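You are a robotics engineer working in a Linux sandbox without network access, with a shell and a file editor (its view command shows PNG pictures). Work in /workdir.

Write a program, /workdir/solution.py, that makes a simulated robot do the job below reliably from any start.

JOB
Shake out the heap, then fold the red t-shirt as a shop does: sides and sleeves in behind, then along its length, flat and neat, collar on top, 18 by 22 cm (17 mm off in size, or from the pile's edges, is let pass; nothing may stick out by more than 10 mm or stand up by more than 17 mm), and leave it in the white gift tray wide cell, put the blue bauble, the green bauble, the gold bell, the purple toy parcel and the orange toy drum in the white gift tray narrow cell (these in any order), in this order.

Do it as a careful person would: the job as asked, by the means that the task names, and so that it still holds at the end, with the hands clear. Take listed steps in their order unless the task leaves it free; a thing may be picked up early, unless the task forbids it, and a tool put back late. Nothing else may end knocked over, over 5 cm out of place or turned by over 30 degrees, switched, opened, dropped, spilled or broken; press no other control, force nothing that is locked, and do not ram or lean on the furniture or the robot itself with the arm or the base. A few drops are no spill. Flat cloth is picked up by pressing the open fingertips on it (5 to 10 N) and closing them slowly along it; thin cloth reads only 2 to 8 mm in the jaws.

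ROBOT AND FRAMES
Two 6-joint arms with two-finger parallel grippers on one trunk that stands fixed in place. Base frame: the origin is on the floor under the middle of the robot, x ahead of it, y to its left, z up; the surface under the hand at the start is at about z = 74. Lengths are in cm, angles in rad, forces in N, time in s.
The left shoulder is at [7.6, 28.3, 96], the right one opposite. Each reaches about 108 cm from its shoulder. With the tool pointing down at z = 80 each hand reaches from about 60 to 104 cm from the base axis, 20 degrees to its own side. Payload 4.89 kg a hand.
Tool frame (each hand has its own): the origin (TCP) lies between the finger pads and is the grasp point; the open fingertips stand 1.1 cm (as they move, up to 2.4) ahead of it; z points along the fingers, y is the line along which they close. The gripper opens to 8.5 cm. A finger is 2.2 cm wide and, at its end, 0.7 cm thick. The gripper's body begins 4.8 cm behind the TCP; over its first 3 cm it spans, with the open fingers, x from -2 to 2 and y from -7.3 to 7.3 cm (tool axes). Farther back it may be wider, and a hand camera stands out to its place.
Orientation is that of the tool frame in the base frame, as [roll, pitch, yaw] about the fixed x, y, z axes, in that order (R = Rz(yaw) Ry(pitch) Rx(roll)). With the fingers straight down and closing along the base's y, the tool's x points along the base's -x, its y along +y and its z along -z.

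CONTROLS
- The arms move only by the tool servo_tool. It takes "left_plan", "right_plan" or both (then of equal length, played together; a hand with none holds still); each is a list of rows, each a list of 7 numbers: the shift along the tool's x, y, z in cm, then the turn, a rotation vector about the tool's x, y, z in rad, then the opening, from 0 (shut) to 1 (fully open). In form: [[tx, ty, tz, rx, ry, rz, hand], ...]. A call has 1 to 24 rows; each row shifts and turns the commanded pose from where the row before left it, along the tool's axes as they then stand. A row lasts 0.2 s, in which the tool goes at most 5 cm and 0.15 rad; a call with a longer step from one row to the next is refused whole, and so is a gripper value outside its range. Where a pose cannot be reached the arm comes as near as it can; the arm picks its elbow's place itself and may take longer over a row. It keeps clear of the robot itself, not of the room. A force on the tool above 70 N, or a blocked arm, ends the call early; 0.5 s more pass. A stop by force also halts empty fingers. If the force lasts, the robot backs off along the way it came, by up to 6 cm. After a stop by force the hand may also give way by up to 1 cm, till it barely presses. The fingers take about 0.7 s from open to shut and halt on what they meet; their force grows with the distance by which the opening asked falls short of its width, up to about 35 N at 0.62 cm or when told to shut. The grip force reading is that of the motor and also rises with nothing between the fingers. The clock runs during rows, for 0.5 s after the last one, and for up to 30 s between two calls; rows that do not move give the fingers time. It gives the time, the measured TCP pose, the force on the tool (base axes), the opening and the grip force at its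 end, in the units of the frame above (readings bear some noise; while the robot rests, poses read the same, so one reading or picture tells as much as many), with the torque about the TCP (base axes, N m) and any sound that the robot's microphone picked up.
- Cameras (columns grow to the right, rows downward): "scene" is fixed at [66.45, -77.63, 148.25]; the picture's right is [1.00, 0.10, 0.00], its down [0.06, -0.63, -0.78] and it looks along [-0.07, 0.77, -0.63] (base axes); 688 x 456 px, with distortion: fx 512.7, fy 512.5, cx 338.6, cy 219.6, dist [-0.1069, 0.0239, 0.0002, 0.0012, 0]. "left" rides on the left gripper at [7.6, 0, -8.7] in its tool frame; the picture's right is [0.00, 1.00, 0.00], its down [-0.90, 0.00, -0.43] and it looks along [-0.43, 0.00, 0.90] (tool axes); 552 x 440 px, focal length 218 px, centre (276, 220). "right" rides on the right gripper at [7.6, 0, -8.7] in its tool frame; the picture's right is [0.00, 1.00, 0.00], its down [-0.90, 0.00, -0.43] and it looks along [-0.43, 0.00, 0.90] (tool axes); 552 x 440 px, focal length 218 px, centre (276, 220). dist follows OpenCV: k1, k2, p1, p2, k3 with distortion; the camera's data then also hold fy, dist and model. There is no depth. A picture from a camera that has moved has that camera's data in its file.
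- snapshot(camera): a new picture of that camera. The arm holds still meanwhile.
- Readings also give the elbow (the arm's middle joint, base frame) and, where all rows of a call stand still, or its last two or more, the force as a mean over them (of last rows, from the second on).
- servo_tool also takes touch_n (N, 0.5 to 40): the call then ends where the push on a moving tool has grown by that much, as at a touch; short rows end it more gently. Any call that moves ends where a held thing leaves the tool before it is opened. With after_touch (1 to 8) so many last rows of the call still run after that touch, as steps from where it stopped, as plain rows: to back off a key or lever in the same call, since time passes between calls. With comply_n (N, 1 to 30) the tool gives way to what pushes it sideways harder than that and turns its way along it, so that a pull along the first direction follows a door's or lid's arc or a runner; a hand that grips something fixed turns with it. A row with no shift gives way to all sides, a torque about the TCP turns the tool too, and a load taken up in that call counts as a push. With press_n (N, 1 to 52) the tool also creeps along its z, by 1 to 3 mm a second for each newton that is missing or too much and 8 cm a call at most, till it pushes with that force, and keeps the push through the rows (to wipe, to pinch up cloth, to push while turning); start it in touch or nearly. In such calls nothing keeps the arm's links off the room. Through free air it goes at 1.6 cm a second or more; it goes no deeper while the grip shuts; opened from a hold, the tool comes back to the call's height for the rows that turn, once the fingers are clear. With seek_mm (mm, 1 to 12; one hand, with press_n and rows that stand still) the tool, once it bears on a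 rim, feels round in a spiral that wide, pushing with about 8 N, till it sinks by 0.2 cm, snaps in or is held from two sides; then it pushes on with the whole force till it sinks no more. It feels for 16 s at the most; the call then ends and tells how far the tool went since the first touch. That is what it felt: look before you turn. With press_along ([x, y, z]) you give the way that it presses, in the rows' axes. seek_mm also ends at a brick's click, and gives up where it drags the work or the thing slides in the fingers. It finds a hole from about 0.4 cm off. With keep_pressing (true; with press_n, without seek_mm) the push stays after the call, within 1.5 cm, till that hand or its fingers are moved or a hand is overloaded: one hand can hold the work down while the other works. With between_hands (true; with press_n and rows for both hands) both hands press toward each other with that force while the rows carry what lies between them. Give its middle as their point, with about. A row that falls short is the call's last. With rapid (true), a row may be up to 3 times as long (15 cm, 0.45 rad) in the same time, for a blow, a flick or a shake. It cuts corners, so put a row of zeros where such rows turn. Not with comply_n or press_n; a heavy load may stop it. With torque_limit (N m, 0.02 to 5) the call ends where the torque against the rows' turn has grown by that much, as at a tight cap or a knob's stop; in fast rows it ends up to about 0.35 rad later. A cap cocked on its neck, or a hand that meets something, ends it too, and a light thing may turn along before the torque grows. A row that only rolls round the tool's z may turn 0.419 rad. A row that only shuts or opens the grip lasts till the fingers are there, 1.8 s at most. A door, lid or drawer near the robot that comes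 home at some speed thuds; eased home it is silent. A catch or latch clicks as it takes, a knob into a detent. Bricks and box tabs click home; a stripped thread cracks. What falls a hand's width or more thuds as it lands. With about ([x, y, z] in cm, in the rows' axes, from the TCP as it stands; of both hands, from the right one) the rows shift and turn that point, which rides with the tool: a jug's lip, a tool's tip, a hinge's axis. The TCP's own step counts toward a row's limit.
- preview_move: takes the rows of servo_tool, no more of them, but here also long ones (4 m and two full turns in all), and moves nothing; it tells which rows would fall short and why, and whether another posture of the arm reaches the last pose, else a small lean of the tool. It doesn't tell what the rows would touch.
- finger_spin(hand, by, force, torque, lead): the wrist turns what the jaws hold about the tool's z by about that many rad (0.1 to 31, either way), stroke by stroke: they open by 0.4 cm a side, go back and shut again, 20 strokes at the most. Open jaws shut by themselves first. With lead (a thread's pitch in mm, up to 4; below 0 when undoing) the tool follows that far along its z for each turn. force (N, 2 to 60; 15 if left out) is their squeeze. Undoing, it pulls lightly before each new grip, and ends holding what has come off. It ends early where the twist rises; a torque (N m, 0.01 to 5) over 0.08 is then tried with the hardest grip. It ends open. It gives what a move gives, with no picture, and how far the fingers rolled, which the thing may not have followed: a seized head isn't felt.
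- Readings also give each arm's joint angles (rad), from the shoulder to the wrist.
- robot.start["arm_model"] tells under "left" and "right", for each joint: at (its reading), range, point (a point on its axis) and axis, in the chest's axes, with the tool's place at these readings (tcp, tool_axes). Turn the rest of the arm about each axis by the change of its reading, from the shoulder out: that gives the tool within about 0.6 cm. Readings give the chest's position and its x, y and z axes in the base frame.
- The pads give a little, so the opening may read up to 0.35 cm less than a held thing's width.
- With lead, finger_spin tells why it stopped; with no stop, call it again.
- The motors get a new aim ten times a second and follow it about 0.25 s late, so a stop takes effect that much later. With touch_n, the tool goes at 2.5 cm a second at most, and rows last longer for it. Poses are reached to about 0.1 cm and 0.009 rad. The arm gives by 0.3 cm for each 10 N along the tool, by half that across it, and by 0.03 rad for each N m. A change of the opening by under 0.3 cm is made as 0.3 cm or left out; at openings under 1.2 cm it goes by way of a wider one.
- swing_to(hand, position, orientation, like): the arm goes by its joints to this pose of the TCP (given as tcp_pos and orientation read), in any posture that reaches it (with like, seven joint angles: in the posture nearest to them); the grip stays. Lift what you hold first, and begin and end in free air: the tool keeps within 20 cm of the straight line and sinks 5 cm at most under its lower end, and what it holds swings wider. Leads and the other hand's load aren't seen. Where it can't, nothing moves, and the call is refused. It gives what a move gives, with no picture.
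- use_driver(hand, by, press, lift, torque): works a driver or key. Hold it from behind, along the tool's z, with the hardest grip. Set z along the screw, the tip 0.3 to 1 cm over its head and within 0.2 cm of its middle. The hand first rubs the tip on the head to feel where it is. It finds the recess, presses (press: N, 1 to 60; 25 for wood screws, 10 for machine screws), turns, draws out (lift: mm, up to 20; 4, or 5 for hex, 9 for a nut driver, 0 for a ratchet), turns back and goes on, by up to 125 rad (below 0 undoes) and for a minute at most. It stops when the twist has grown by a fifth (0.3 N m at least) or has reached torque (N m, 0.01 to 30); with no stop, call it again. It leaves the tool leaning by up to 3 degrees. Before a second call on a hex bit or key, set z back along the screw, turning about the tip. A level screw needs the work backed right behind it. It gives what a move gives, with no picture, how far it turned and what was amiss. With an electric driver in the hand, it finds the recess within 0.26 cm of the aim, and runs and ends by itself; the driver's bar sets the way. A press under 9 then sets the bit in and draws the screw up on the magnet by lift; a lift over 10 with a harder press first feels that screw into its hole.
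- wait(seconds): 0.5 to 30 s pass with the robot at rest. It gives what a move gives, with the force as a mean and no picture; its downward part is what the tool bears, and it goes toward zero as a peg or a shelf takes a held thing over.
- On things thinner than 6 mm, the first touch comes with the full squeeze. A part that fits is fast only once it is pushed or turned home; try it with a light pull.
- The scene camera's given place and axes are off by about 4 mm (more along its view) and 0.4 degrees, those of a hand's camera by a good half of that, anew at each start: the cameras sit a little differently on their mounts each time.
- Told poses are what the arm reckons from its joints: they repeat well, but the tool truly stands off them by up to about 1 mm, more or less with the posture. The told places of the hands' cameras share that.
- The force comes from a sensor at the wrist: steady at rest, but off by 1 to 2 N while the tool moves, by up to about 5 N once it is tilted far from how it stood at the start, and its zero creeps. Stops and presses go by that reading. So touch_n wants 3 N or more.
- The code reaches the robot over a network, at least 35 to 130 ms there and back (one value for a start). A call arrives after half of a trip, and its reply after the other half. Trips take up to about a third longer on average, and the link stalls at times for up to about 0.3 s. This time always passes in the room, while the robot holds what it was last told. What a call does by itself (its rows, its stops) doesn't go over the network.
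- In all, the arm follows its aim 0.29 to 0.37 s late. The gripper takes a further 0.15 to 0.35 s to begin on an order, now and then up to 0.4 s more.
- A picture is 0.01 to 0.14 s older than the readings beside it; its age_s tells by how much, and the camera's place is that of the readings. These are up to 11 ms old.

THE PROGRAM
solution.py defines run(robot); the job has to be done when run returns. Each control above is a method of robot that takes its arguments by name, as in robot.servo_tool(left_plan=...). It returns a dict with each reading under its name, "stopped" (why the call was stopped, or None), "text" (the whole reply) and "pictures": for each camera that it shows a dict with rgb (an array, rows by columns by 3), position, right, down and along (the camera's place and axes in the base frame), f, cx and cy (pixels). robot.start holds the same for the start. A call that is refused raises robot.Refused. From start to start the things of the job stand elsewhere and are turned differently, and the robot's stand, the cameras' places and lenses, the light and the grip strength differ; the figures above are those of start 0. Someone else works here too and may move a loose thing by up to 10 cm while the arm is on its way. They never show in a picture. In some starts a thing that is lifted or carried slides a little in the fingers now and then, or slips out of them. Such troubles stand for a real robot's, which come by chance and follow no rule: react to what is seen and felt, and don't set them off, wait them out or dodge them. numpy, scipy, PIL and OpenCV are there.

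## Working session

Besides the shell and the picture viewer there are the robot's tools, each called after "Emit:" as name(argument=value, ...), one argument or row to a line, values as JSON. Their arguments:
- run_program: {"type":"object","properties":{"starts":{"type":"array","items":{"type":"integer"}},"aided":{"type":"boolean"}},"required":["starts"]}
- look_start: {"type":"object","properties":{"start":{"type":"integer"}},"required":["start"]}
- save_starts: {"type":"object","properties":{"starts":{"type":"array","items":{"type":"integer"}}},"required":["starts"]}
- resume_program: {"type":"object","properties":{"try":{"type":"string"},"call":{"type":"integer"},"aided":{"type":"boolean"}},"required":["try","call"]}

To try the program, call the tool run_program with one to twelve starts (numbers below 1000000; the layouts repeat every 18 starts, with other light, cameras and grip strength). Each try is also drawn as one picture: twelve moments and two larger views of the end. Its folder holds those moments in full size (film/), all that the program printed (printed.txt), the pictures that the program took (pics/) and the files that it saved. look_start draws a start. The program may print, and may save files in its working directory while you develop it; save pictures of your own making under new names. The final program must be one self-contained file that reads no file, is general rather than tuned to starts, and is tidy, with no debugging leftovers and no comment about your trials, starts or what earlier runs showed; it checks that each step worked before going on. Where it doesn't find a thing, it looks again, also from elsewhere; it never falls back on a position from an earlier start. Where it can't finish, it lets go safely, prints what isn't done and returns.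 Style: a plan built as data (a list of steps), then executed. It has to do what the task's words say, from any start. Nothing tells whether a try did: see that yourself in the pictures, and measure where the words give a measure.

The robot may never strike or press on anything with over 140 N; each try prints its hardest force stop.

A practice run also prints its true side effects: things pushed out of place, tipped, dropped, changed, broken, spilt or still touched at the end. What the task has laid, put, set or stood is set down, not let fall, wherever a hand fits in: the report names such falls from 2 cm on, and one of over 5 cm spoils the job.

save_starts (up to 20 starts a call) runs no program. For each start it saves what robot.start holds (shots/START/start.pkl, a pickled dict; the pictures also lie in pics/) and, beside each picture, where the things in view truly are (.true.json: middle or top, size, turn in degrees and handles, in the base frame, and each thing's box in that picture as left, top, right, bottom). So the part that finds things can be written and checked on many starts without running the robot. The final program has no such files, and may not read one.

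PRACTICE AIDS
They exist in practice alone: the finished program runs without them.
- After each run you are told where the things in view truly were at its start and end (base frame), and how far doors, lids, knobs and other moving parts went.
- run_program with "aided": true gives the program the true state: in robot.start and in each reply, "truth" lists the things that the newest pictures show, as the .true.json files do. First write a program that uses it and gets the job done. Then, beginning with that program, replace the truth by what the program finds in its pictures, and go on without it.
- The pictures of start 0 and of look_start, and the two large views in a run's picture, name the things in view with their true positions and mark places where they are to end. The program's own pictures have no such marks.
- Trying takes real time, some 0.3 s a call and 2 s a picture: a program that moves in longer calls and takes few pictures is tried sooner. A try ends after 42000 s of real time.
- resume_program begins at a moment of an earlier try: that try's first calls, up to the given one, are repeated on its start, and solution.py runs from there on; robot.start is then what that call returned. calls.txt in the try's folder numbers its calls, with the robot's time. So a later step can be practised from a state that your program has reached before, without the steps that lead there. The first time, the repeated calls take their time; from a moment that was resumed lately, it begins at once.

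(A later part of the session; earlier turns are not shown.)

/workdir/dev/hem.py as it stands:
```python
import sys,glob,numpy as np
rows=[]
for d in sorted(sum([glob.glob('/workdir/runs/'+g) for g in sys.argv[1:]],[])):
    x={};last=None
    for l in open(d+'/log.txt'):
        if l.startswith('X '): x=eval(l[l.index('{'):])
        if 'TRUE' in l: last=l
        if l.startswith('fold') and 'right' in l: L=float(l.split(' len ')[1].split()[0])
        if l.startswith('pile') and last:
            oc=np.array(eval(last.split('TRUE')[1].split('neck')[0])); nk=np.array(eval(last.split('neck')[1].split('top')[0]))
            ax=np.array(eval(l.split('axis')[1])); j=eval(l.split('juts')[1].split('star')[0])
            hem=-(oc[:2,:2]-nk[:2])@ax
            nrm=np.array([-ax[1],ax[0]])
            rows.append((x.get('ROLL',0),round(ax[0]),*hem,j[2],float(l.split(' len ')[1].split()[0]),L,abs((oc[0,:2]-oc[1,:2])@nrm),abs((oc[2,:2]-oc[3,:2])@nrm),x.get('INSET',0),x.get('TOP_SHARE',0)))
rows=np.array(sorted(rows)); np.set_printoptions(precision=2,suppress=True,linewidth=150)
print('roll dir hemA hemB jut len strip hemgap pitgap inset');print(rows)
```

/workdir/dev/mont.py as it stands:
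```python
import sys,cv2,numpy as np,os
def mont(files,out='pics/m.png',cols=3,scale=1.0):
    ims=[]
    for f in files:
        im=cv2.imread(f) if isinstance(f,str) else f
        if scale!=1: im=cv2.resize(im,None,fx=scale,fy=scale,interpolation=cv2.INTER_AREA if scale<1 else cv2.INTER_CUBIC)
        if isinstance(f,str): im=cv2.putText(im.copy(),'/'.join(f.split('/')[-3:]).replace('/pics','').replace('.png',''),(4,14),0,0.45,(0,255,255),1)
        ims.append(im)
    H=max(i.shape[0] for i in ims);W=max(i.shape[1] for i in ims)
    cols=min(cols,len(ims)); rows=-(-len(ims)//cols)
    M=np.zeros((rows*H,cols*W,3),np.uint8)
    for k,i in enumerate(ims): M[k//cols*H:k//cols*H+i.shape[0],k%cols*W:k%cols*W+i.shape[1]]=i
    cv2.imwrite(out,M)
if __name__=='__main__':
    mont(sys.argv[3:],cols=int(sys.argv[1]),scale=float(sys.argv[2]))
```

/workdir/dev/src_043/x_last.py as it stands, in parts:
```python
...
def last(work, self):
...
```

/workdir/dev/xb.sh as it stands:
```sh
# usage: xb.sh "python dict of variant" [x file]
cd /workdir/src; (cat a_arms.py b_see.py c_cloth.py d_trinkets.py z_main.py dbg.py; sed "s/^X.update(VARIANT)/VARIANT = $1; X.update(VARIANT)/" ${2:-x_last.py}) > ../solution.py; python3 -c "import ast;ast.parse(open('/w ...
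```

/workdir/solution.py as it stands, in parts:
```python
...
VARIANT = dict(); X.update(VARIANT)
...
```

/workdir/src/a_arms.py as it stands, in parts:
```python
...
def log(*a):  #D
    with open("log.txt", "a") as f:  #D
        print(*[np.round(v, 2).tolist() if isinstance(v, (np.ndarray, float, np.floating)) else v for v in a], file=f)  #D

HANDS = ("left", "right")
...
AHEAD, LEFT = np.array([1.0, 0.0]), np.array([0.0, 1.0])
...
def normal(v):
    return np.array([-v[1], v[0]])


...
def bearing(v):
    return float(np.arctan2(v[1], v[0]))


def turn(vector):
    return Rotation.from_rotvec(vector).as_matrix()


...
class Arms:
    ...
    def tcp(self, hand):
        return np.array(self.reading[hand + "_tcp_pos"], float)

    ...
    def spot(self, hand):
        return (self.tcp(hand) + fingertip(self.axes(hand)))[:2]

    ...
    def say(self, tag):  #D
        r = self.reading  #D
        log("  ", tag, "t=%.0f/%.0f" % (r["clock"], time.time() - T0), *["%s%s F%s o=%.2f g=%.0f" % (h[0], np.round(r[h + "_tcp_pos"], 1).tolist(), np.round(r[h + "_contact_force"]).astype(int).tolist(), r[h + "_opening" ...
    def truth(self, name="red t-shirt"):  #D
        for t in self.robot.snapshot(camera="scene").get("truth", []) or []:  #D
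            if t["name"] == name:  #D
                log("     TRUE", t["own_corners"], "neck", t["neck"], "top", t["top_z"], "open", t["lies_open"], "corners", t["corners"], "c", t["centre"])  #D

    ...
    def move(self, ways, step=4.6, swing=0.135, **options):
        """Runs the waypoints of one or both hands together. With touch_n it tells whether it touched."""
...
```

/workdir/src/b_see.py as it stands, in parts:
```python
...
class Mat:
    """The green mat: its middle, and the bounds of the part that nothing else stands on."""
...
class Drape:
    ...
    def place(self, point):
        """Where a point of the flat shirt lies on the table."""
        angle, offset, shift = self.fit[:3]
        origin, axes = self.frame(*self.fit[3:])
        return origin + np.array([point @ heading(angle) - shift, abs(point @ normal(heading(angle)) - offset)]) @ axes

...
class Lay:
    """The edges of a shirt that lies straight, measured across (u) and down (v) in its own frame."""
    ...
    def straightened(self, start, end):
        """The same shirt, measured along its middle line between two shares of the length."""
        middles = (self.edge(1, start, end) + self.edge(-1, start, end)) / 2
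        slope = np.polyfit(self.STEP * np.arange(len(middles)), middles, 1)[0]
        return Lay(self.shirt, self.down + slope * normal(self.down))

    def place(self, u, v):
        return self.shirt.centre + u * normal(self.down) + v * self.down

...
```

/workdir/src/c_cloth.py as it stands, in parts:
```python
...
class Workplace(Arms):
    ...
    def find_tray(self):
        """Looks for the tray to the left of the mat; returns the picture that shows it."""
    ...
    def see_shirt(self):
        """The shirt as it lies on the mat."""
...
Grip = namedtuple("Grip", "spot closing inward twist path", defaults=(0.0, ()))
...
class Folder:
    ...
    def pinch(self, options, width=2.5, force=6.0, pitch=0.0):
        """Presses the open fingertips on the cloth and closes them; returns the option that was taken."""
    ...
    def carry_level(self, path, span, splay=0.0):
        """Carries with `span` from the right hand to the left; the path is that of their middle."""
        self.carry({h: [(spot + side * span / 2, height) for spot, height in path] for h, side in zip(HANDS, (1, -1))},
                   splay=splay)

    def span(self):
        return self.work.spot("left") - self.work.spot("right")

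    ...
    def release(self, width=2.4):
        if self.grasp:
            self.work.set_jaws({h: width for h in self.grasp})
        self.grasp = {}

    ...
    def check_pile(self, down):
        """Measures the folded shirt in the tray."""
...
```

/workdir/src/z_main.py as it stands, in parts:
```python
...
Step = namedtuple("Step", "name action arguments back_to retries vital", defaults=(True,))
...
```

View /workdir/pics/m.png

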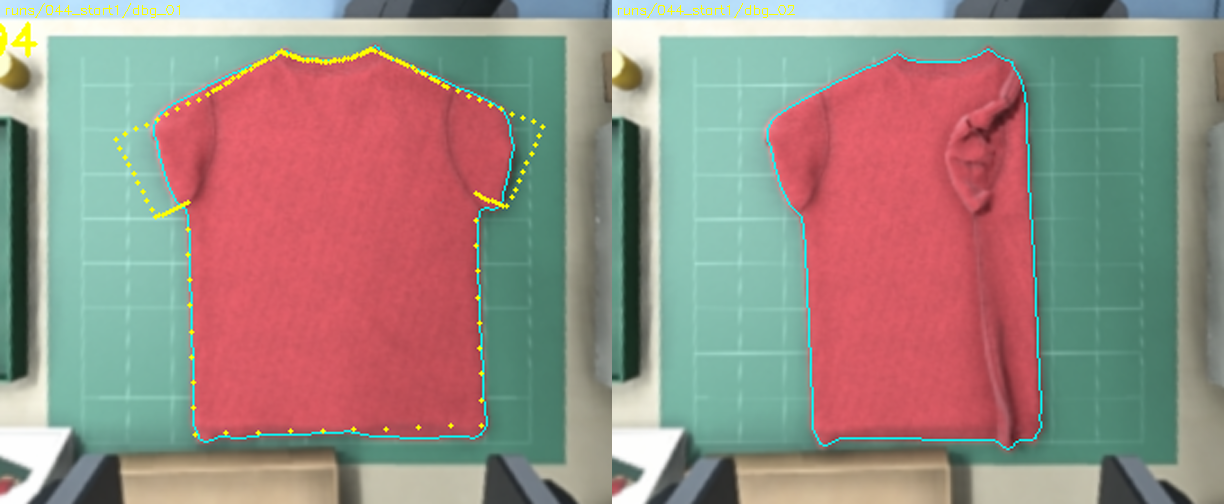

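```bash
cd /workdir && rm -rf dev/src_044 && cp -r src dev/src_044 && cut -c1-200 src/x_last.py | sed -n 1,122p | grep -v "^    *log(" | head -120; cut -c1-170 src/x_hang.py | head -44
```

```text
X = dict(inset=4.3, bite=7.0, pitch=0.4, step=3.0, prepat=False, path=TRAY_PATH, share=0.475, force=8.0, rapid=False, lift=31, gain=0.2, post=None)
X.update(VARIANT)
DEV_CLOCK, DEV_PASS = (330, 800), True
from itertools import combinations
class Relief:
    LEVELS = np.arange(0.4, 6.6, 0.15)
    def __init__(self, pictures, centre):
        self.chart = chart = Chart(pictures[-1], centre, (15, 13), 2.8, cell=0.1)
        greys = [np.log(p["rgb"].sum(-1, dtype=np.float32) + 30) for p in pictures]
        scores = []
        for level in self.LEVELS:
            grains = []
            for picture, grey in zip(pictures, greys):
                pixels = pixel_of(picture, np.dstack([chart.places, np.full(chart.seen.shape, TABLE + level)]))
                view = cv2.remap(grey, pixels.astype(np.float32), None, cv2.INTER_LINEAR)
                grain = cv2.GaussianBlur(view, (0, 0), 0.8) - cv2.GaussianBlur(view, (0, 0), 4)
                grains.append(grain / np.sqrt(cv2.GaussianBlur(grain ** 2, (0, 0), 3) + 1e-5))
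            scores.append(cv2.GaussianBlur(np.mean([a * b for a, b in combinations(grains, 2)], 0), (0, 0), 6))
        self.height, self.sure = self.LEVELS[np.argmax(scores, 0)], np.max(scores, 0)
        self.inner = (cv2.erode(chart.opened(chart.red & chart.seen, 0.3).astype(np.uint8), disc(6)) > 0) & (self.sure > 0.25)
        self.smooth = ndimage.median_filter(self.height, 7)
        best = np.unravel_index(np.argmax(self.smooth * self.inner), self.inner.shape)
        self.peak, self.top, self.usual = chart.places[best], self.smooth[best], np.median(self.height[self.inner])
def views(work, tag=""):
    pictures = [work.view_from("left", (*(work.tray.wide + d[:2]), d[2]), fingers_down(0, -0.3)) for d in ((6, -4, 94), (6, 4, 94), (6, 0, 100))]
    r = Relief(pictures, work.tray.wide)
    true = [t["top_z"] for t in work.robot.snapshot(camera="scene").get("truth", []) or [] if t["name"] == "red t-shirt"]
    v = cv2.applyColorMap(np.clip((r.height - 0.4) / 5.2 * 255, 0, 255).astype(np.uint8), cv2.COLORMAP_TURBO)
    v[r.sure < 0.25] //= 3
    _N.append(0)
    cv2.imwrite("rel_%02d.png" % len(_N), np.vstack([r.chart.rgb[10:270, :, ::-1].astype(np.uint8), v[10:270]]) if r.peak is not None else v)
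    return r
def press_at(work, spot, force, width=2.0, yaw=0.0):
    axes = fingers_down(yaw)
    work.move({"left": [(tcp_over(work.spot("left"), max(8, work.height("left")), work.axes("left")),), (tcp_over(spot, 8, axes), axes, width), (tcp_over(spot, 6, axes),)]})
    work.move({"left": [(tcp_over(spot, 0.0, axes),)]}, step=0.5, touch_n=force)
    work.say("press")
    work.move({"left": [(tcp_over(spot, 9, axes),)]})
def spread_at(work, self, centre, apart, by, force=4.0, width=6.0):
    across = normal(work.tray.along)
    spots = {h: centre + s * apart / 2 * across for h, s in zip(HANDS, (1, -1))}
    axes = {h: self.stance(h, Grip(spots[h], work.tray.along, None), 0.4)[0] for h in HANDS}
    work.move({h: [work.raised(h), (tcp_over(spots[h], 10, axes[h]), axes[h], width), (tcp_over(spots[h], 6, axes[h]),)] for h in HANDS})
    work.move({h: [(tcp_over(spots[h], 0.3, axes[h]),)] for h in HANDS}, step=0.5, touch_n=force)
    work.say("spread down")
    work.move({h: [(work.tcp(h) + (*(s * by * across), 0),)] for h, s in zip(HANDS, (1, -1))}, step=0.5)
    work.say("spread out")
    work.move({h: [(work.tcp(h) + (0, 0, 8),)] for h in HANDS})
def post1(work, self, r):
    def measure(tag):
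        with suppress(Trouble):
            self.check_pile()
        return views(work, tag)
    press_at(work, r.peak, 20)
    r = views(work, "pressed peak")
    way = np.sign(self.lay.down[0]) * work.tray.along
    spread_at(work, self, work.tray.wide - 3 * way, 11, 1.0)
    r = measure("spread shoulders")
    spread_at(work, self, work.tray.wide + 7 * way, 11, 1.0)
    r = measure("spread fold")
def post2(work, self, r):
    def measure(tag):
        with suppress(Trouble):
            self.check_pile()
        return views(work, tag)
    way = np.sign(self.lay.down[0]) * work.tray.along
    spread_at(work, self, work.tray.wide + 8 * way, 11, 1.4, width=5.0)
    r = measure("spread fold")
    spread_at(work, self, work.tray.wide - 3 * way, 12, 1.5, width=7.0)
    r = measure("spread shoulders")
    press_at(work, r.peak, 10, width=5.0, yaw=0.0)
    r = measure("pressed peak")
    spread_at(work, self, work.tray.wide - 3 * way, 8, 1.0, width=7.0)
    r = measure("spread shoulders inner")
    spread_at(work, self, work.tray.wide + 2 * way, 12, 1.5, width=7.0)
    r = measure("spread middle")
def last(work, self):
    lay = self.lay = Lay(work.see_shirt(), np.array([-1.0, 0.0])).straightened()
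    side = np.sign(normal(lay.down)[1])
    if X["prepat"]:
        axes = fingers_down(np.pi / 2)
        for s in (1, -1):
            for share in (0.16, 0.35, 0.72, 0.9):
                spot = lay.place(lay.side(s, share) - s * 0.8, lay.collar + share * lay.length)
                work.move({"right": [(tcp_over(work.spot("right"), 6, work.axes("right")),), (tcp_over(spot, 6, axes), axes, 2.0), (tcp_over(spot, 4, axes),)]})
                work.move({"right": [(tcp_over(spot, -1.0, axes),)]}, step=0.5, touch_n=20)
        work.move({"right": [(tcp_over(work.spot("right"), 8, axes),)]})
        lay = self.lay = Lay(work.see_shirt(), lay.down)
    work.find_tray()
    way = np.sign(lay.down[0])
    twist = bearing(work.tray.along) - bearing(way * lay.down)
    self.pinch([{h: Grip(lay.place(lay.side(s, 0.5) - s * X["inset"], lay.collar + X["share"] * lay.length), lay.down, np.zeros(2), twist)
                 for h, s in zip(HANDS, (side, -side))}], width=X["bite"], force=X["force"], pitch=X["pitch"])
    apart, middle = np.linalg.norm(self.span()) + X["gain"], work.spot("right") + self.span() / 2
    onward, across = way * work.tray.along, normal(work.tray.along)
    first = X["path"][0][0]
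    self.carry_level([(middle, 14), (middle, X["lift"]), (work.tray.wide + first * onward, X["lift"])], apart * across)
    work.picture("left"); work.truth()
    path = [(work.tray.wide + x * onward, height) for x, height in [(first, X["lift"] - 3), *X["path"]]]
    if X["rapid"]:
        ways = self.along({h: [(spot + sd * apart * across / 2, height) for spot, height in path] for h, sd in zip(HANDS, (1, -1))}, self.grasp)
        work.move(ways, step=X["rapid"], rapid=True)
    else:
        self.carry_level(path, apart * across, step=X["step"])
    work.say("laid")
    self.release()
    if X.get("pat", True):
        self.pat([work.tray.wide + 9.5 * onward + y * across for y in (-6.5, 0, 6.5)])
    else:
        work.move({h: [(work.tcp(h) + (0, 0, 8),)] for h in HANDS})
    with suppress(Trouble):
        self.check_pile()
    r = views(work)
    if X["post"]:
        globals()[X["post"]](work, self, r)
def DEVPLAN(plan, work, folder, packer):
    if work.reading["clock"] > 10:
        return [plan[0], Step("last", last, (work, folder), "last", 0)]
    return plan[:6] + [Step("views", views, (work,), "views", 0)] + plan[6:]

INSET, PITCH, TWISTS, TWIST, BITE, PAT = 4.3, 0.4, (), 0.0, 7.0, True
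def run(robot):
    job = Job(robot); self = job; arms = job.arms
    job.mat = Mat(Chart(arms.picture("right"), (65, -26), (45, 60), height=0))
    log("mat", job.mat.centre)
    lay = Lay(job.see_shirt(), np.array([-1.0, 0.07]))
    cell = np.array([66, 23.6])
    side = np.sign(normal(lay.down)[1])
    spots = {h: (lay.place(lay.side(s, 0.5) - s * INSET, lay.collar + TOP_HALF + 0.6), lay.down, -s * normal(lay.down))
             for h, s in zip(HANDS, (side, -side))}
    self.pinch(spots, width=BITE, force=8.0, depth=0.7, pitch=PITCH)
    way = np.sign(lay.down[0])
    for hand in HANDS:
        self.grasp[hand] = turn([0, 0, -bearing(way * lay.down)]) @ self.grasp[hand]
    apart, middle = self.apart() + 0.2, (arms.spot("left") + arms.spot("right")) / 2
    log("apart", apart)
    self.carry_level([(middle, 14), (middle, 28), (cell - 9 * way * AHEAD, 28)], apart)
    arms.picture("left"); arms.truth()
    base = dict(self.grasp)
    for twist in TWISTS:
        for h, s in zip(HANDS, (1, -1)):
            self.grasp[h] = turn([-s * twist, 0, 0]) @ base[h]
        self.carry_level([(cell - 9 * way * AHEAD, 28)], apart)
        log("twist", twist); arms.picture("left"); arms.truth()
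    self.carry_level([(cell + way * x * AHEAD, height) for x, height in
                      ((-9, 22.5), (-12, 22.2), (-11.5, 20.5), (-8, 17.8), (0, 11.5), (7.0, 5.5), (9.8 - (BITE - 4) * 0.4, 2.0))], apart, step=3.0)
    arms.say("laid")
    self.release(2.4)
    def views():
        self.view_from("left", (*(cell + (6, -4)), 94), fingers_down(0, -0.3))
        self.view_from("left", (*(cell + (6, 4)), 94), fingers_down(0, -0.3))
        self.view_from("left", (*(cell + (6, 0)), 100), fingers_down(0, -0.3))
        arms.truth()
    views()
    if PAT:
        R = fingers_down()
        for dx, dy in ((-9.5, -6.5), (-9.5, 0), (-9.5, 6.5), (4, 6.5), (4, -6.5)):
            spot = cell + (dx, dy)
            arms.move({"left": [(tcp_over(spot, 5, R), R, 2.0)]})
            arms.move({"left": [(tcp_over(spot, 0.3, R),)]}, step=0.5, touch_n=6)
            arms.say("pat")
            arms.move({"left": [(tcp_over(spot, 5, R),)]})
        views()
```

```bash
cd /workdir && cp dev/src_043/*.py src/ && grep "^fold\|^pile" runs/043_start0/log.txt | cut -c1-150 | head -3; awk '$2>132 && $2<146' runs/043_start0/calls.txt | tr '\n' ';'
cat > src/x_u.py <<'E'
DEV_CLOCK, DEV_PASS = (0, 0), True
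X = dict(mat=(31.6, 76.0, -55.6, 1.8), down=-1, u=6.0, v=4.8, jaw=5.0, splay=0.3, tilt=0.4, mode="u", relay=0, shake=0,
         path=[(-8, 40), (-11, 36.5), (-10.5, 34.8), (-7.5, 32), (9, 16), (10, 13.5), (8, 11.5), (-2, 5.5), (-5.3, 4.5), (-5, 3.0)])
X.update(VARIANT)
globals().update({k: np.array(v) if k == "STRIP_WIDTHS" else v for k, v in X.items() if k.isupper()})
def ufold(work, self):
    lay = self.lay
    work.find_tray()
    way, side = np.sign(lay.down[0]), np.sign(normal(lay.down)[1])
    twist = bearing(work.tray.along) - bearing(way * lay.down)
    mid = (lay.side(1, 0) + lay.side(-1, 0)) / 2
    self.pinch([{h: Grip(lay.place(mid + s * X["u"], lay.collar + X["v"]), lay.down, np.zeros(2), twist)
                 for h, s in zip(HANDS, (side, -side))}], width=X["jaw"], force=8.0, pitch=0.35)
    apart, middle = np.linalg.norm(self.span()), work.spot("right") + self.span() / 2
    onward, across = way * work.tray.along, normal(work.tray.along)
    self.carry_level([(middle + 2 * lay.down, 8), (middle + 26 * lay.down, 36), (middle + 28 * lay.down, 43), (work.tray.wide - 8 * onward, 43)], apart * across, X["splay"])
    work.say("hung"); work.truth()
    self.carry_level([(work.tray.wide + x * onward, height) for x, height in X["path"][:5]], apart * across, X["splay"])
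    work.truth()
    self.grasp = {h: turn([0, way * X["tilt"], 0]) @ axes for h, axes in self.grasp.items()}
    self.carry_level([(work.tray.wide + x * onward, height) for x, height in X["path"][5:]], apart * across, X["splay"])
    work.say("laid")
    self.release(4.0)
    work.move({h: [(work.tcp(h) + (0, 0, 8),)] for h in HANDS})
    self.check_pile(onward)
def DEVPLAN(plan, work, folder, packer):
    m = work.mat = Mat.__new__(Mat)
    m.near, m.far, m.right, m.left = X["mat"]
    m.centre = np.array([m.near + 24, (m.left + m.right) / 2])
    folder.lay = Lay(work.see_shirt(), X["down"] * AHEAD).straightened()
    return [Step("u", ufold, (work, folder), "u", 0)] if X["mode"] == "u" else plan[5:6]
E
bash dev/xb.sh "dict()" x_u.py
```

```text
fold t=110 left edge range 0.9 0.71 widths 28.4 30.9 25.0 25.2 24.9 neck to edge 9.27 len 43.44 0.18 star v 11.09
fold t=136 right edge range 0.6 0.61 widths 17.9 17.6 17.7 17.5 17.3 neck to edge 7.9 len 43.24 0.23 star v 10.78
pile t=191 len 22.5 width 19.5 usual 18.3 widths 18.5 19.4 18.55 18.05 17.3 height 3.97 bulge 1.05 juts [0.6, 0.6, 1.33, 0.3] star u 1.37 axis [-1.0, 
62 135.5 s servo_tool;63 135.5 s snapshot;64 135.6 s snapshot;65 137.4 s servo_tool;66 137.4 s snapshot;67 138.0 s preview_move;68 142.3 s servo_tool;69 145.5 s servo_tool;
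```

Emit:
resume_program(
  try="043_start0",
  call=62,
  aided=true,
)

```text
start 0: the program ran to its end; ended at 173 s after 26 calls; force stops 0; side effects: none; picture: runs/045_start0/film.png
truly, at the start (base frame, cm): white gift tray wide cell top [56.0, 23.6, 74.4], turned -90.0 degrees; red t-shirt middle [50.0, -19.2, 77.6], its own corners (two of the hem, then the upper outer ends) [[43.8, -19.6, 74.1], [49.0, -19.1, 74.1], [53.7, -28.8, 74.1], [45.5, -12.3, 74.1]], the middle of its top edge [56.6, -20.7, 75.0], 18% lying open; blue bauble middle [37.0, 11.4, 76.5], turned -86.0 degrees; white gift tray narrow cell top [56.0, 8.6, 74.4], turned -90.0 degrees; green bauble middle [37.4, 5.4, 76.5], turned -86.0 degrees; gold bell middle [36.7, 17.4, 75.9], turned -86.0 degrees; purple toy parcel middle [36.3, 23.4, 75.8], turned -80.0 degrees; orange toy drum middle [35.9, 29.4, 75.7], turned -86.0 degrees; white gift tray middle [56.0, 20.5, 76.0], turned -90.0 degrees; trimmings card middle [36.7, 17.4, 74.4], turned -86.0 degrees; checked tea towel middle [89.7, 12.1, 76.9], its own corners [[81.0, 22.6, 76.1], [88.7, 21.5, 74.1], [95.7, 1.6, 74.2], [83.9, 17.1, 80.3]], 16% lying open
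truly, at the end (base frame, cm): white gift tray wide cell top [56.0, 23.6, 74.4], turned -90.0 degrees; red t-shirt middle [57.6, 23.5, 76.4], its own corners (two of the hem, then the upper outer ends) [[67.6, 28.5, 75.1], [63.4, 18.2, 74.6], [57.2, 27.3, 75.9], [57.1, 20.5, 76.5]], the middle of its top edge [62.1, 21.2, 77.4], 23% lying open; blue bauble middle [37.0, 11.4, 76.5], turned -86.0 degrees; white gift tray narrow cell top [56.0, 8.6, 74.4], turned -90.0 degrees; green bauble middle [37.4, 5.4, 76.5], turned -86.0 degrees; gold bell middle [36.7, 17.4, 75.9], turned -86.0 degrees; purple toy parcel middle [36.3, 23.4, 75.8], turned -80.0 degrees; orange toy drum middle [35.9, 29.4, 75.7], turned -86.0 degrees; white gift tray middle [56.0, 20.5, 76.0], turned -90.0 degrees; trimmings card middle [36.7, 17.4, 74.4], turned -86.0 degrees; checked tea towel middle [89.7, 12.1, 76.9], its own corners [[81.0, 22.6, 76.1], [88.7, 21.5, 74.1], [95.7, 1.6, 74.2], [83.9, 17.1, 80.3]], 16% lying open; short yellow candle middle [36.0, -59.5, 75.8], turned -90.0 degrees; shirt carton middle [86.9, -27.2, 76.5], turned -101.0 degrees
Could not u: the pile measures 18.4 to 20.7 by 19.1 cm.
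Not done: u.
```

```bash
cd /workdir && cut -c1-230 runs/045_start0/log.txt; python3 dev/mont.py 3 1.0 runs/043_start0/pile_05.png runs/045_start0/pile_*.png
```

```text
     TRUE [[32.4, -14.3, 74.2], [31.6, -21.7, 74.2], [66.0, -14.4, 75.0], [64.7, -22.3, 74.1]] neck [73.7, -20.9, 74.2] top 76.5 open 0.5 corners [[31.4, -26.6, 75.0], [74.8, -25.9, 75.3], [73.1, -10.3, 74.4], [32.7, -9.3, 75.2]] 
tray [55.9, 20.3, -0.0] 0.8199999928474426 0.8799999952316284
   pinch t=147/1704 l[70.2, -12.9, 77.0] F[-1, -1, 9] o=0.61 g=20 r[69.6, -24.5, 77.1] F[1, 1, 8] o=0.67 g=30
   hung t=154/1797 l[63.6, 30.1, 119.0] F[1, -3, -1] o=0.56 g=34 r[63.9, 16.9, 119.1] F[0, 2, 1] o=0.64 g=29
     TRUE [[68.0, 28.3, 80.3], [64.0, 20.5, 80.0], [63.3, 27.4, 112.8], [66.5, 20.0, 113.5]] neck [65.5, 21.5, 115.8] top 119.4 open 0.08 corners [[64.9, 15.1, 116.1], [67.9, 29.5, 81.4], [62.9, 31.9, 116.5], [62.7, 15.3, 116.7]] 
     TRUE [[67.6, 28.5, 75.5], [63.4, 18.1, 74.6], [46.9, 27.2, 86.1], [50.1, 19.7, 87.4]] neck [48.9, 21.4, 89.4] top 93.1 open 0.26 corners [[45.9, 15.2, 89.2], [65.6, 16.1, 76.1], [65.2, 32.8, 76.2], [45.7, 31.0, 88.0]] c [52.9
   laid t=160/1891 l[59.8, 29.4, 79.5] F[0, -2, 0] o=0.51 g=35 r[60.0, 17.2, 79.5] F[-1, 0, 2] o=0.64 g=27
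tray [55.9, 20.3, -0.0] 0.8100000023841858 0.8799999952316284
     TRUE [[67.6, 28.5, 75.1], [63.4, 18.2, 74.6], [57.2, 27.3, 75.9], [57.1, 20.5, 76.5]] neck [62.1, 21.2, 77.4] top 80.1 open 0.23 corners [[49.8, 17.0, 76.9], [65.9, 16.1, 75.5], [65.5, 32.8, 76.1], [49.1, 31.1, 75.9]] c [57.6
pile t=171 len 19.1 width 20.7 usual 18.42 widths 17.7 20.2 19.0 16.8 15.4 height 5.47 bulge 1.8 juts [1.54, 0.74, 0.5, 0.17] star u 1.77 axis [-1.0, -0.02]
TROUBLE t=171 u the pile measures 18.4 to 20.7 by 19.1 cm
END t=173 ['u']
```

View /workdir/pics/m.png

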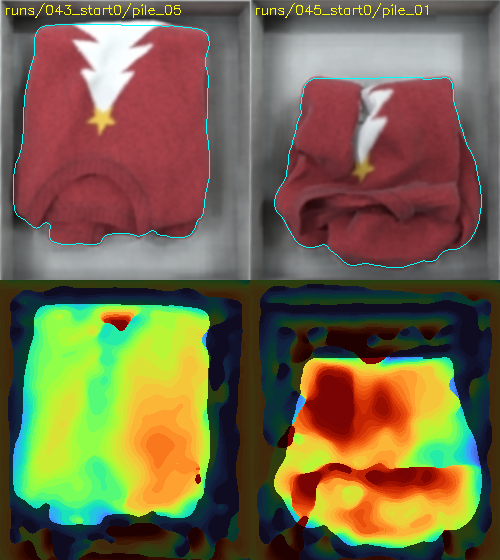

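```bash
cd /workdir && python3 dev/hem.py '043_*'; python3 - <<'E'
import cv2,glob,numpy as np,sys
sys.path.insert(0,'dev')
from mont import mont
ims=[]
for s in (0,1,2,4,5,8,9,11,13,14,15,17):
    for f in sorted(glob.glob(f'runs/043_start{s}/pile_*.png')):
        im=cv2.imread(f)[:280]
        im=np.clip((im/np.median(im[100:180,60:100,2])*170),0,255).astype(np.uint8)
        cv2.putText(im,f'{s}/{f[-6:-4]}',(3,275),0,0.5,(0,255,255),1); ims.append(im)
mont(ims,cols=8,scale=0.85)
E
```

```text
roll dir hemA hemB jut len strip hemgap pitgap inset
[[ 0.   -1.   -0.45  0.47  0.87 22.1  42.72  8.62  7.19  4.3   0.  ]
 [ 0.   -1.    0.02 -6.66  0.6  21.1  42.8   9.25  5.05  4.3   0.  ]
 [ 0.   -1.    0.08  1.88  0.92 21.6  42.51  4.97  2.77  4.3   0.  ]
 [ 0.   -1.    0.5  -0.18  1.29 22.   43.67 10.63  1.74  4.3   0.  ]
 [ 0.   -1.    0.62  0.67  0.6  22.1  43.24  9.02  6.89  5.3   0.  ]
 [ 0.   -1.    0.77  1.09  1.01 22.3  43.01  9.14  3.41  5.3   0.  ]
 [ 0.   -1.    0.92  1.76  1.   21.42 43.35  6.69  4.75  5.3   0.  ]
 [ 0.   -1.    1.06  2.36  1.3  21.7  42.84 10.29  3.5   4.3   0.  ]
 [ 0.   -1.    1.25  2.69  1.33 22.5  43.24  7.34  2.79  4.3   0.  ]
 [ 0.   -1.    1.44  2.08  1.03 21.9  42.84  7.79  6.63  5.3   0.  ]
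 [ 0.   -1.    1.48 -0.34  0.7  21.5  43.04  7.72  5.93  4.3   0.  ]
 [ 0.   -1.    1.99  2.21  1.03 22.3  43.5   7.4   6.89  5.3   0.  ]
 [ 0.   -1.    2.06 -0.79  1.01 20.7  41.89 11.    4.29  5.3   0.  ]
 [ 0.   -1.    2.27  0.89  0.91 22.6  42.57  4.48  8.44  4.3   0.  ]
 [ 0.   -1.    2.45  1.11  1.3  22.2  43.32 11.17  5.26  4.3   0.  ]
 [ 0.   -1.    2.46  1.32  0.95 22.1  43.62  7.18  5.18  4.3   0.  ]
 [ 0.   -1.    2.46  2.54  0.95 21.8  42.7   8.1   0.61  5.3   0.  ]
 [ 0.   -1.    3.21  2.89  0.4  22.3  43.36  9.75 11.18  4.3   0.  ]
 [ 0.    1.   -0.25 -0.63  0.48 21.3  43.56  4.43  6.21  4.3   0.  ]
 [ 0.    1.    1.93  1.4   0.65 21.9  42.48  3.3   2.36  5.3   0.  ]
 [ 0.    1.    2.63  2.13  0.3  21.1  43.    6.52  7.98  5.3   0.  ]
 [ 0.    1.    3.18  3.18  0.38 22.6  43.11 10.03  7.77  5.3   0.  ]
 [ 0.    1.    3.34  3.64  1.1  22.4  42.68 10.2   6.    5.3   0.  ]]
```

View /workdir/pics/m.png

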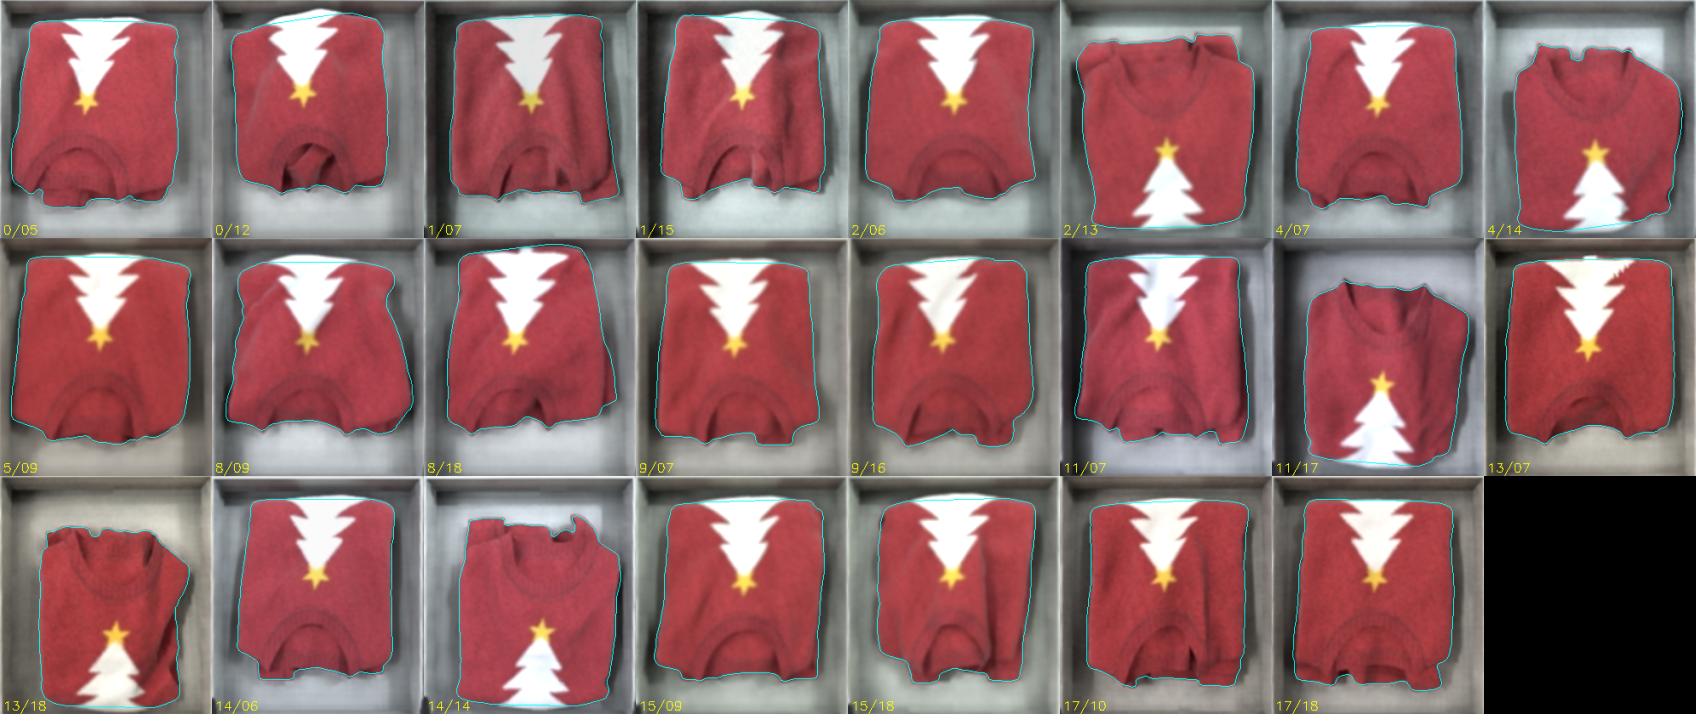

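```bash
cd /workdir && cat > dev/hem2.py <<'E'
import sys,glob,numpy as np,cv2
from scipy import ndimage
rows=[]
for d in sorted(sum([glob.glob('/workdir/runs/'+g) for g in sys.argv[1:]],[])):
    x={};last=None; files=sorted(glob.glob(d+'/pile_*.png')); share=0.468 if '042' in d else 0.462
    for l in open(d+'/log.txt'):
        if l.startswith('X '): x=eval(l[l.index('{'):])
        if 'TRUE' in l: last=l
        if l.startswith('fold') and 'right' in l:
            L=float(l.split(' len ')[1].split()[0]); sv=float(l.split('star v')[1]); strip=np.array(l.split('widths')[1].split('neck')[0].split(),float); st=float(last.split('top')[1].split()[0])-74
        if l.startswith('pile') and last:
            g=lambda k:float(l.split(' '+k+' ')[1].split()[0])
            im=cv2.imread(files.pop(0))[:280]
            oc=np.array(eval(last.split('TRUE')[1].split('neck')[0])); nk=np.array(eval(last.split('neck')[1].split('top')[0]))
            ax=np.array(eval(l.split('axis')[1])); j=eval(l.split('juts')[1].split('star')[0])
            hem=-(oc[:2,:2]-nk[:2])@ax
            edge=np.argwhere((im==(255,255,0)).all(-1))*0.1
            hsv=cv2.cvtColor(im,cv2.COLOR_BGR2HSV); star=np.argwhere((hsv[...,0]>15)&(hsv[...,0]<33)&(hsv[...,1]>100)).mean(0)*0.1
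            out=(-(edge-star)@ax).max()
            rows.append((round(ax[0]),x.get('ROLL',x.get('SPLAY')),share*L,L,sv,hem.max(),hem.mean(),out,j[2],g('len'),strip[:2].mean(),strip[2],strip[4],st,g('width'),g('usual'),g('height'),g('bulge'),max(j[:2]),x['INSET']))
R=np.array(rows); N='dir splay top L sv hmax hmean out jut len sh mid hemw st W U h b sj inset'.split(); C=dict(zip(N,R.T))
def reg(y,xs):
    A=np.c_[np.ones(len(R)),np.array([C[k]-C[k].mean() for k in xs]).T]; b=np.linalg.lstsq(A,C[y],rcond=None)[0]; r=C[y]-A@b; s=r.std(ddof=len(b)); e=s*np.sqrt(np.diag(np.linalg.inv(A.T@A)))
    print(y,'= %.2f'%b[0],' '.join('%+.2f(%.2f)*(%s-%.2f)'%(bb,ee,k,C[k].mean()) for bb,ee,k in zip(b[1:],e[1:],xs)),' sd %.2f'%s)
reg('hmax',['dir','splay','top','L','sv']); reg('hmean',['dir','splay','top','L','sv']); reg('out',['dir','splay','top','L','sv']); reg('out',['hmax']); reg('len',['top','splay','dir'])
for y in ('W','U','h','b','sj'): reg(y,['dir','splay','sh','hemw','st','inset'])
print(np.round(sorted(zip(C['hmax'],C['out'])),1).tolist())
E
python3 dev/hem2.py '042_*' '043_*'
```

```text
hmax = 1.55 +0.53(0.20)*(dir--0.38) -0.11(1.26)*(splay-0.21) -2.33(1.41)*(top-20.05) -0.20(0.79)*(L-43.07) +0.00(0.51)*(sv-10.59)  sd 1.22
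hmean = 0.85 +0.73(0.26)*(dir--0.38) +0.65(1.69)*(splay-0.21) -3.54(1.89)*(top-20.05) +0.87(1.06)*(L-43.07) -0.45(0.68)*(sv-10.59)  sd 1.64
out = 12.24 +0.42(0.09)*(dir--0.38) -0.67(0.58)*(splay-0.21) -1.70(0.64)*(top-20.05) +0.46(0.36)*(L-43.07) +1.01(0.23)*(sv-10.59)  sd 0.56
out = 12.24 +0.31(0.05)*(hmax-1.55)  sd 0.57
len = 21.81 +0.03(0.25)*(top-20.05) -0.77(0.48)*(splay-0.21) +0.04(0.08)*(dir--0.38)  sd 0.50
W = 18.78 +0.16(0.15)*(dir--0.38) -6.03(0.98)*(splay-0.21) +0.82(0.16)*(sh-17.30) +0.44(0.22)*(hemw-17.39) -0.32(0.28)*(st-2.90) -0.28(0.19)*(inset-4.48)  sd 0.96
U = 17.72 +0.11(0.10)*(dir--0.38) -4.23(0.65)*(splay-0.21) +0.77(0.11)*(sh-17.30) +0.43(0.15)*(hemw-17.39) -0.43(0.19)*(st-2.90) -0.26(0.13)*(inset-4.48)  sd 0.64
h = 4.10 -0.09(0.05)*(dir--0.38) +1.91(0.35)*(splay-0.21) +0.02(0.06)*(sh-17.30) -0.16(0.08)*(hemw-17.39) +0.71(0.10)*(st-2.90) -0.02(0.07)*(inset-4.48)  sd 0.34
b = 1.29 -0.08(0.05)*(dir--0.38) +0.71(0.34)*(splay-0.21) +0.12(0.06)*(sh-17.30) -0.14(0.08)*(hemw-17.39) +0.43(0.10)*(st-2.90) -0.03(0.07)*(inset-4.48)  sd 0.34
sj = 0.65 +0.07(0.05)*(dir--0.38) -0.83(0.34)*(splay-0.21) +0.05(0.06)*(sh-17.30) -0.00(0.08)*(hemw-17.39) +0.10(0.10)*(st-2.90) -0.01(0.07)*(inset-4.48)  sd 0.34
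[[-4.7, 12.3], [-1.3, 10.7], [-1.1, 10.7], [-0.9, 11.3], [-0.6, 11.5], [-0.3, 12.0], [-0.1, 11.5], [0.0, 11.9], [0.3, 11.7], [0.3, 11.5], [0.5, 10.9], [0.5, 11.9], [0.6, 12.1], [0.7, 12.6], [0.7, 11.2], [0.9, 12.2], [0.9, 11.7], [1.1, 12.1], [1.5, 11.8], [1.6, 11.1], [1.7, 11.5], [1.7, 11.7], [1.8, 12.3], [1.9, 11.9], [1.9, 11.9], [1.9, 12.0], [1.9, 12.9], [1.9, 13.3], [2.0, 12.5], [2.1, 11.3], [2.1, 12.5], [2.1, 12.3], [2.1, 11.8], [2.1, 11.7], [2.2, 12.6], [2.2, 13.0], [2.2, 12.7], [2.3, 12.7], [2.3, 12.2], [2.4, 12.2], [2.4, 13.2], [2.4, 12.3], [2.5, 12.7], [2.5, 12.6], [2.6, 12.7], [2.7, 12.8], [2.7, 12.5], [2.7, 12.7], [2.8, 13.4], [3.2, 13.6], [3.2, 13.0], [3.3, 13.0], [3.5, 13.2], [3.6, 13.7], [4.0, 13.6]]
```

```bash
cd /workdir && ls; ls src dev; wc -l src/*; cat dev/build.sh; cat dev/xb.sh
```

```text
dev
pics
runs
shots
solution.py
src
start0
dev:
T.py
base.py
build.sh
cols.py
common.py
drum.py
drum2.py
e1.py
e10.py
e11.py
e12.py
e13.py
e14.py
e2.py
e3.py
e4.py
e5.py
e6.py
e7.py
e8.py
e9.py
fake.py
height.py
hem.py
hem2.py
last.sh
lg.sh
lint.py
mont.py
ov.py
pile.py
pile2.py
piles.py
reg.py
rel.py
rim.py
see5.py
seq.py
sl.sh
sleeves.py
spans.py
src_018
src_026
src_040
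src_041
src_042
src_043
src_044
strips.py
sub.py
tab.py
tab2.py
tools.py
tvis.py
tvis2.py
tvis3.py
which.py
xb.sh
xl.sh

src:
a_arms.py
b_see.py
c_cloth.py
d_trinkets.py
dbg.py
p_full.py
p_trink.py
x_batch.py
x_cycles.py
x_hang.py
x_last.py
x_prev.py
x_side.py
x_top.py
x_u.py
z_main.py
  217 src/a_arms.py
  431 src/b_see.py
  429 src/c_cloth.py
  206 src/d_trinkets.py
   19 src/dbg.py
    3 src/p_full.py
   21 src/p_trink.py
   29 src/x_batch.py
   17 src/x_cycles.py
   44 src/x_hang.py
  122 src/x_last.py
   28 src/x_prev.py
   87 src/x_side.py
   16 src/x_top.py
   31 src/x_u.py
   57 src/z_main.py
 1757 total
# usage: build.sh [devplan file in src, default p_full.py]
cd /workdir/src; cat a_arms.py b_see.py c_cloth.py d_trinkets.py z_main.py dbg.py ${1:-p_full.py} > ../solution.py; python3 -c "import ast;ast.parse(open('/workdir/solution.py').read())"
# usage: xb.sh "python dict of variant" [x file]
cd /workdir/src; (cat a_arms.py b_see.py c_cloth.py d_trinkets.py z_main.py dbg.py; sed "s/^X.update(VARIANT)/VARIANT = $1; X.update(VARIANT)/" ${2:-x_last.py}) > ../solution.py; python3 -c "import ast;ast.parse(open('/workdir/solution.py').read())"
```

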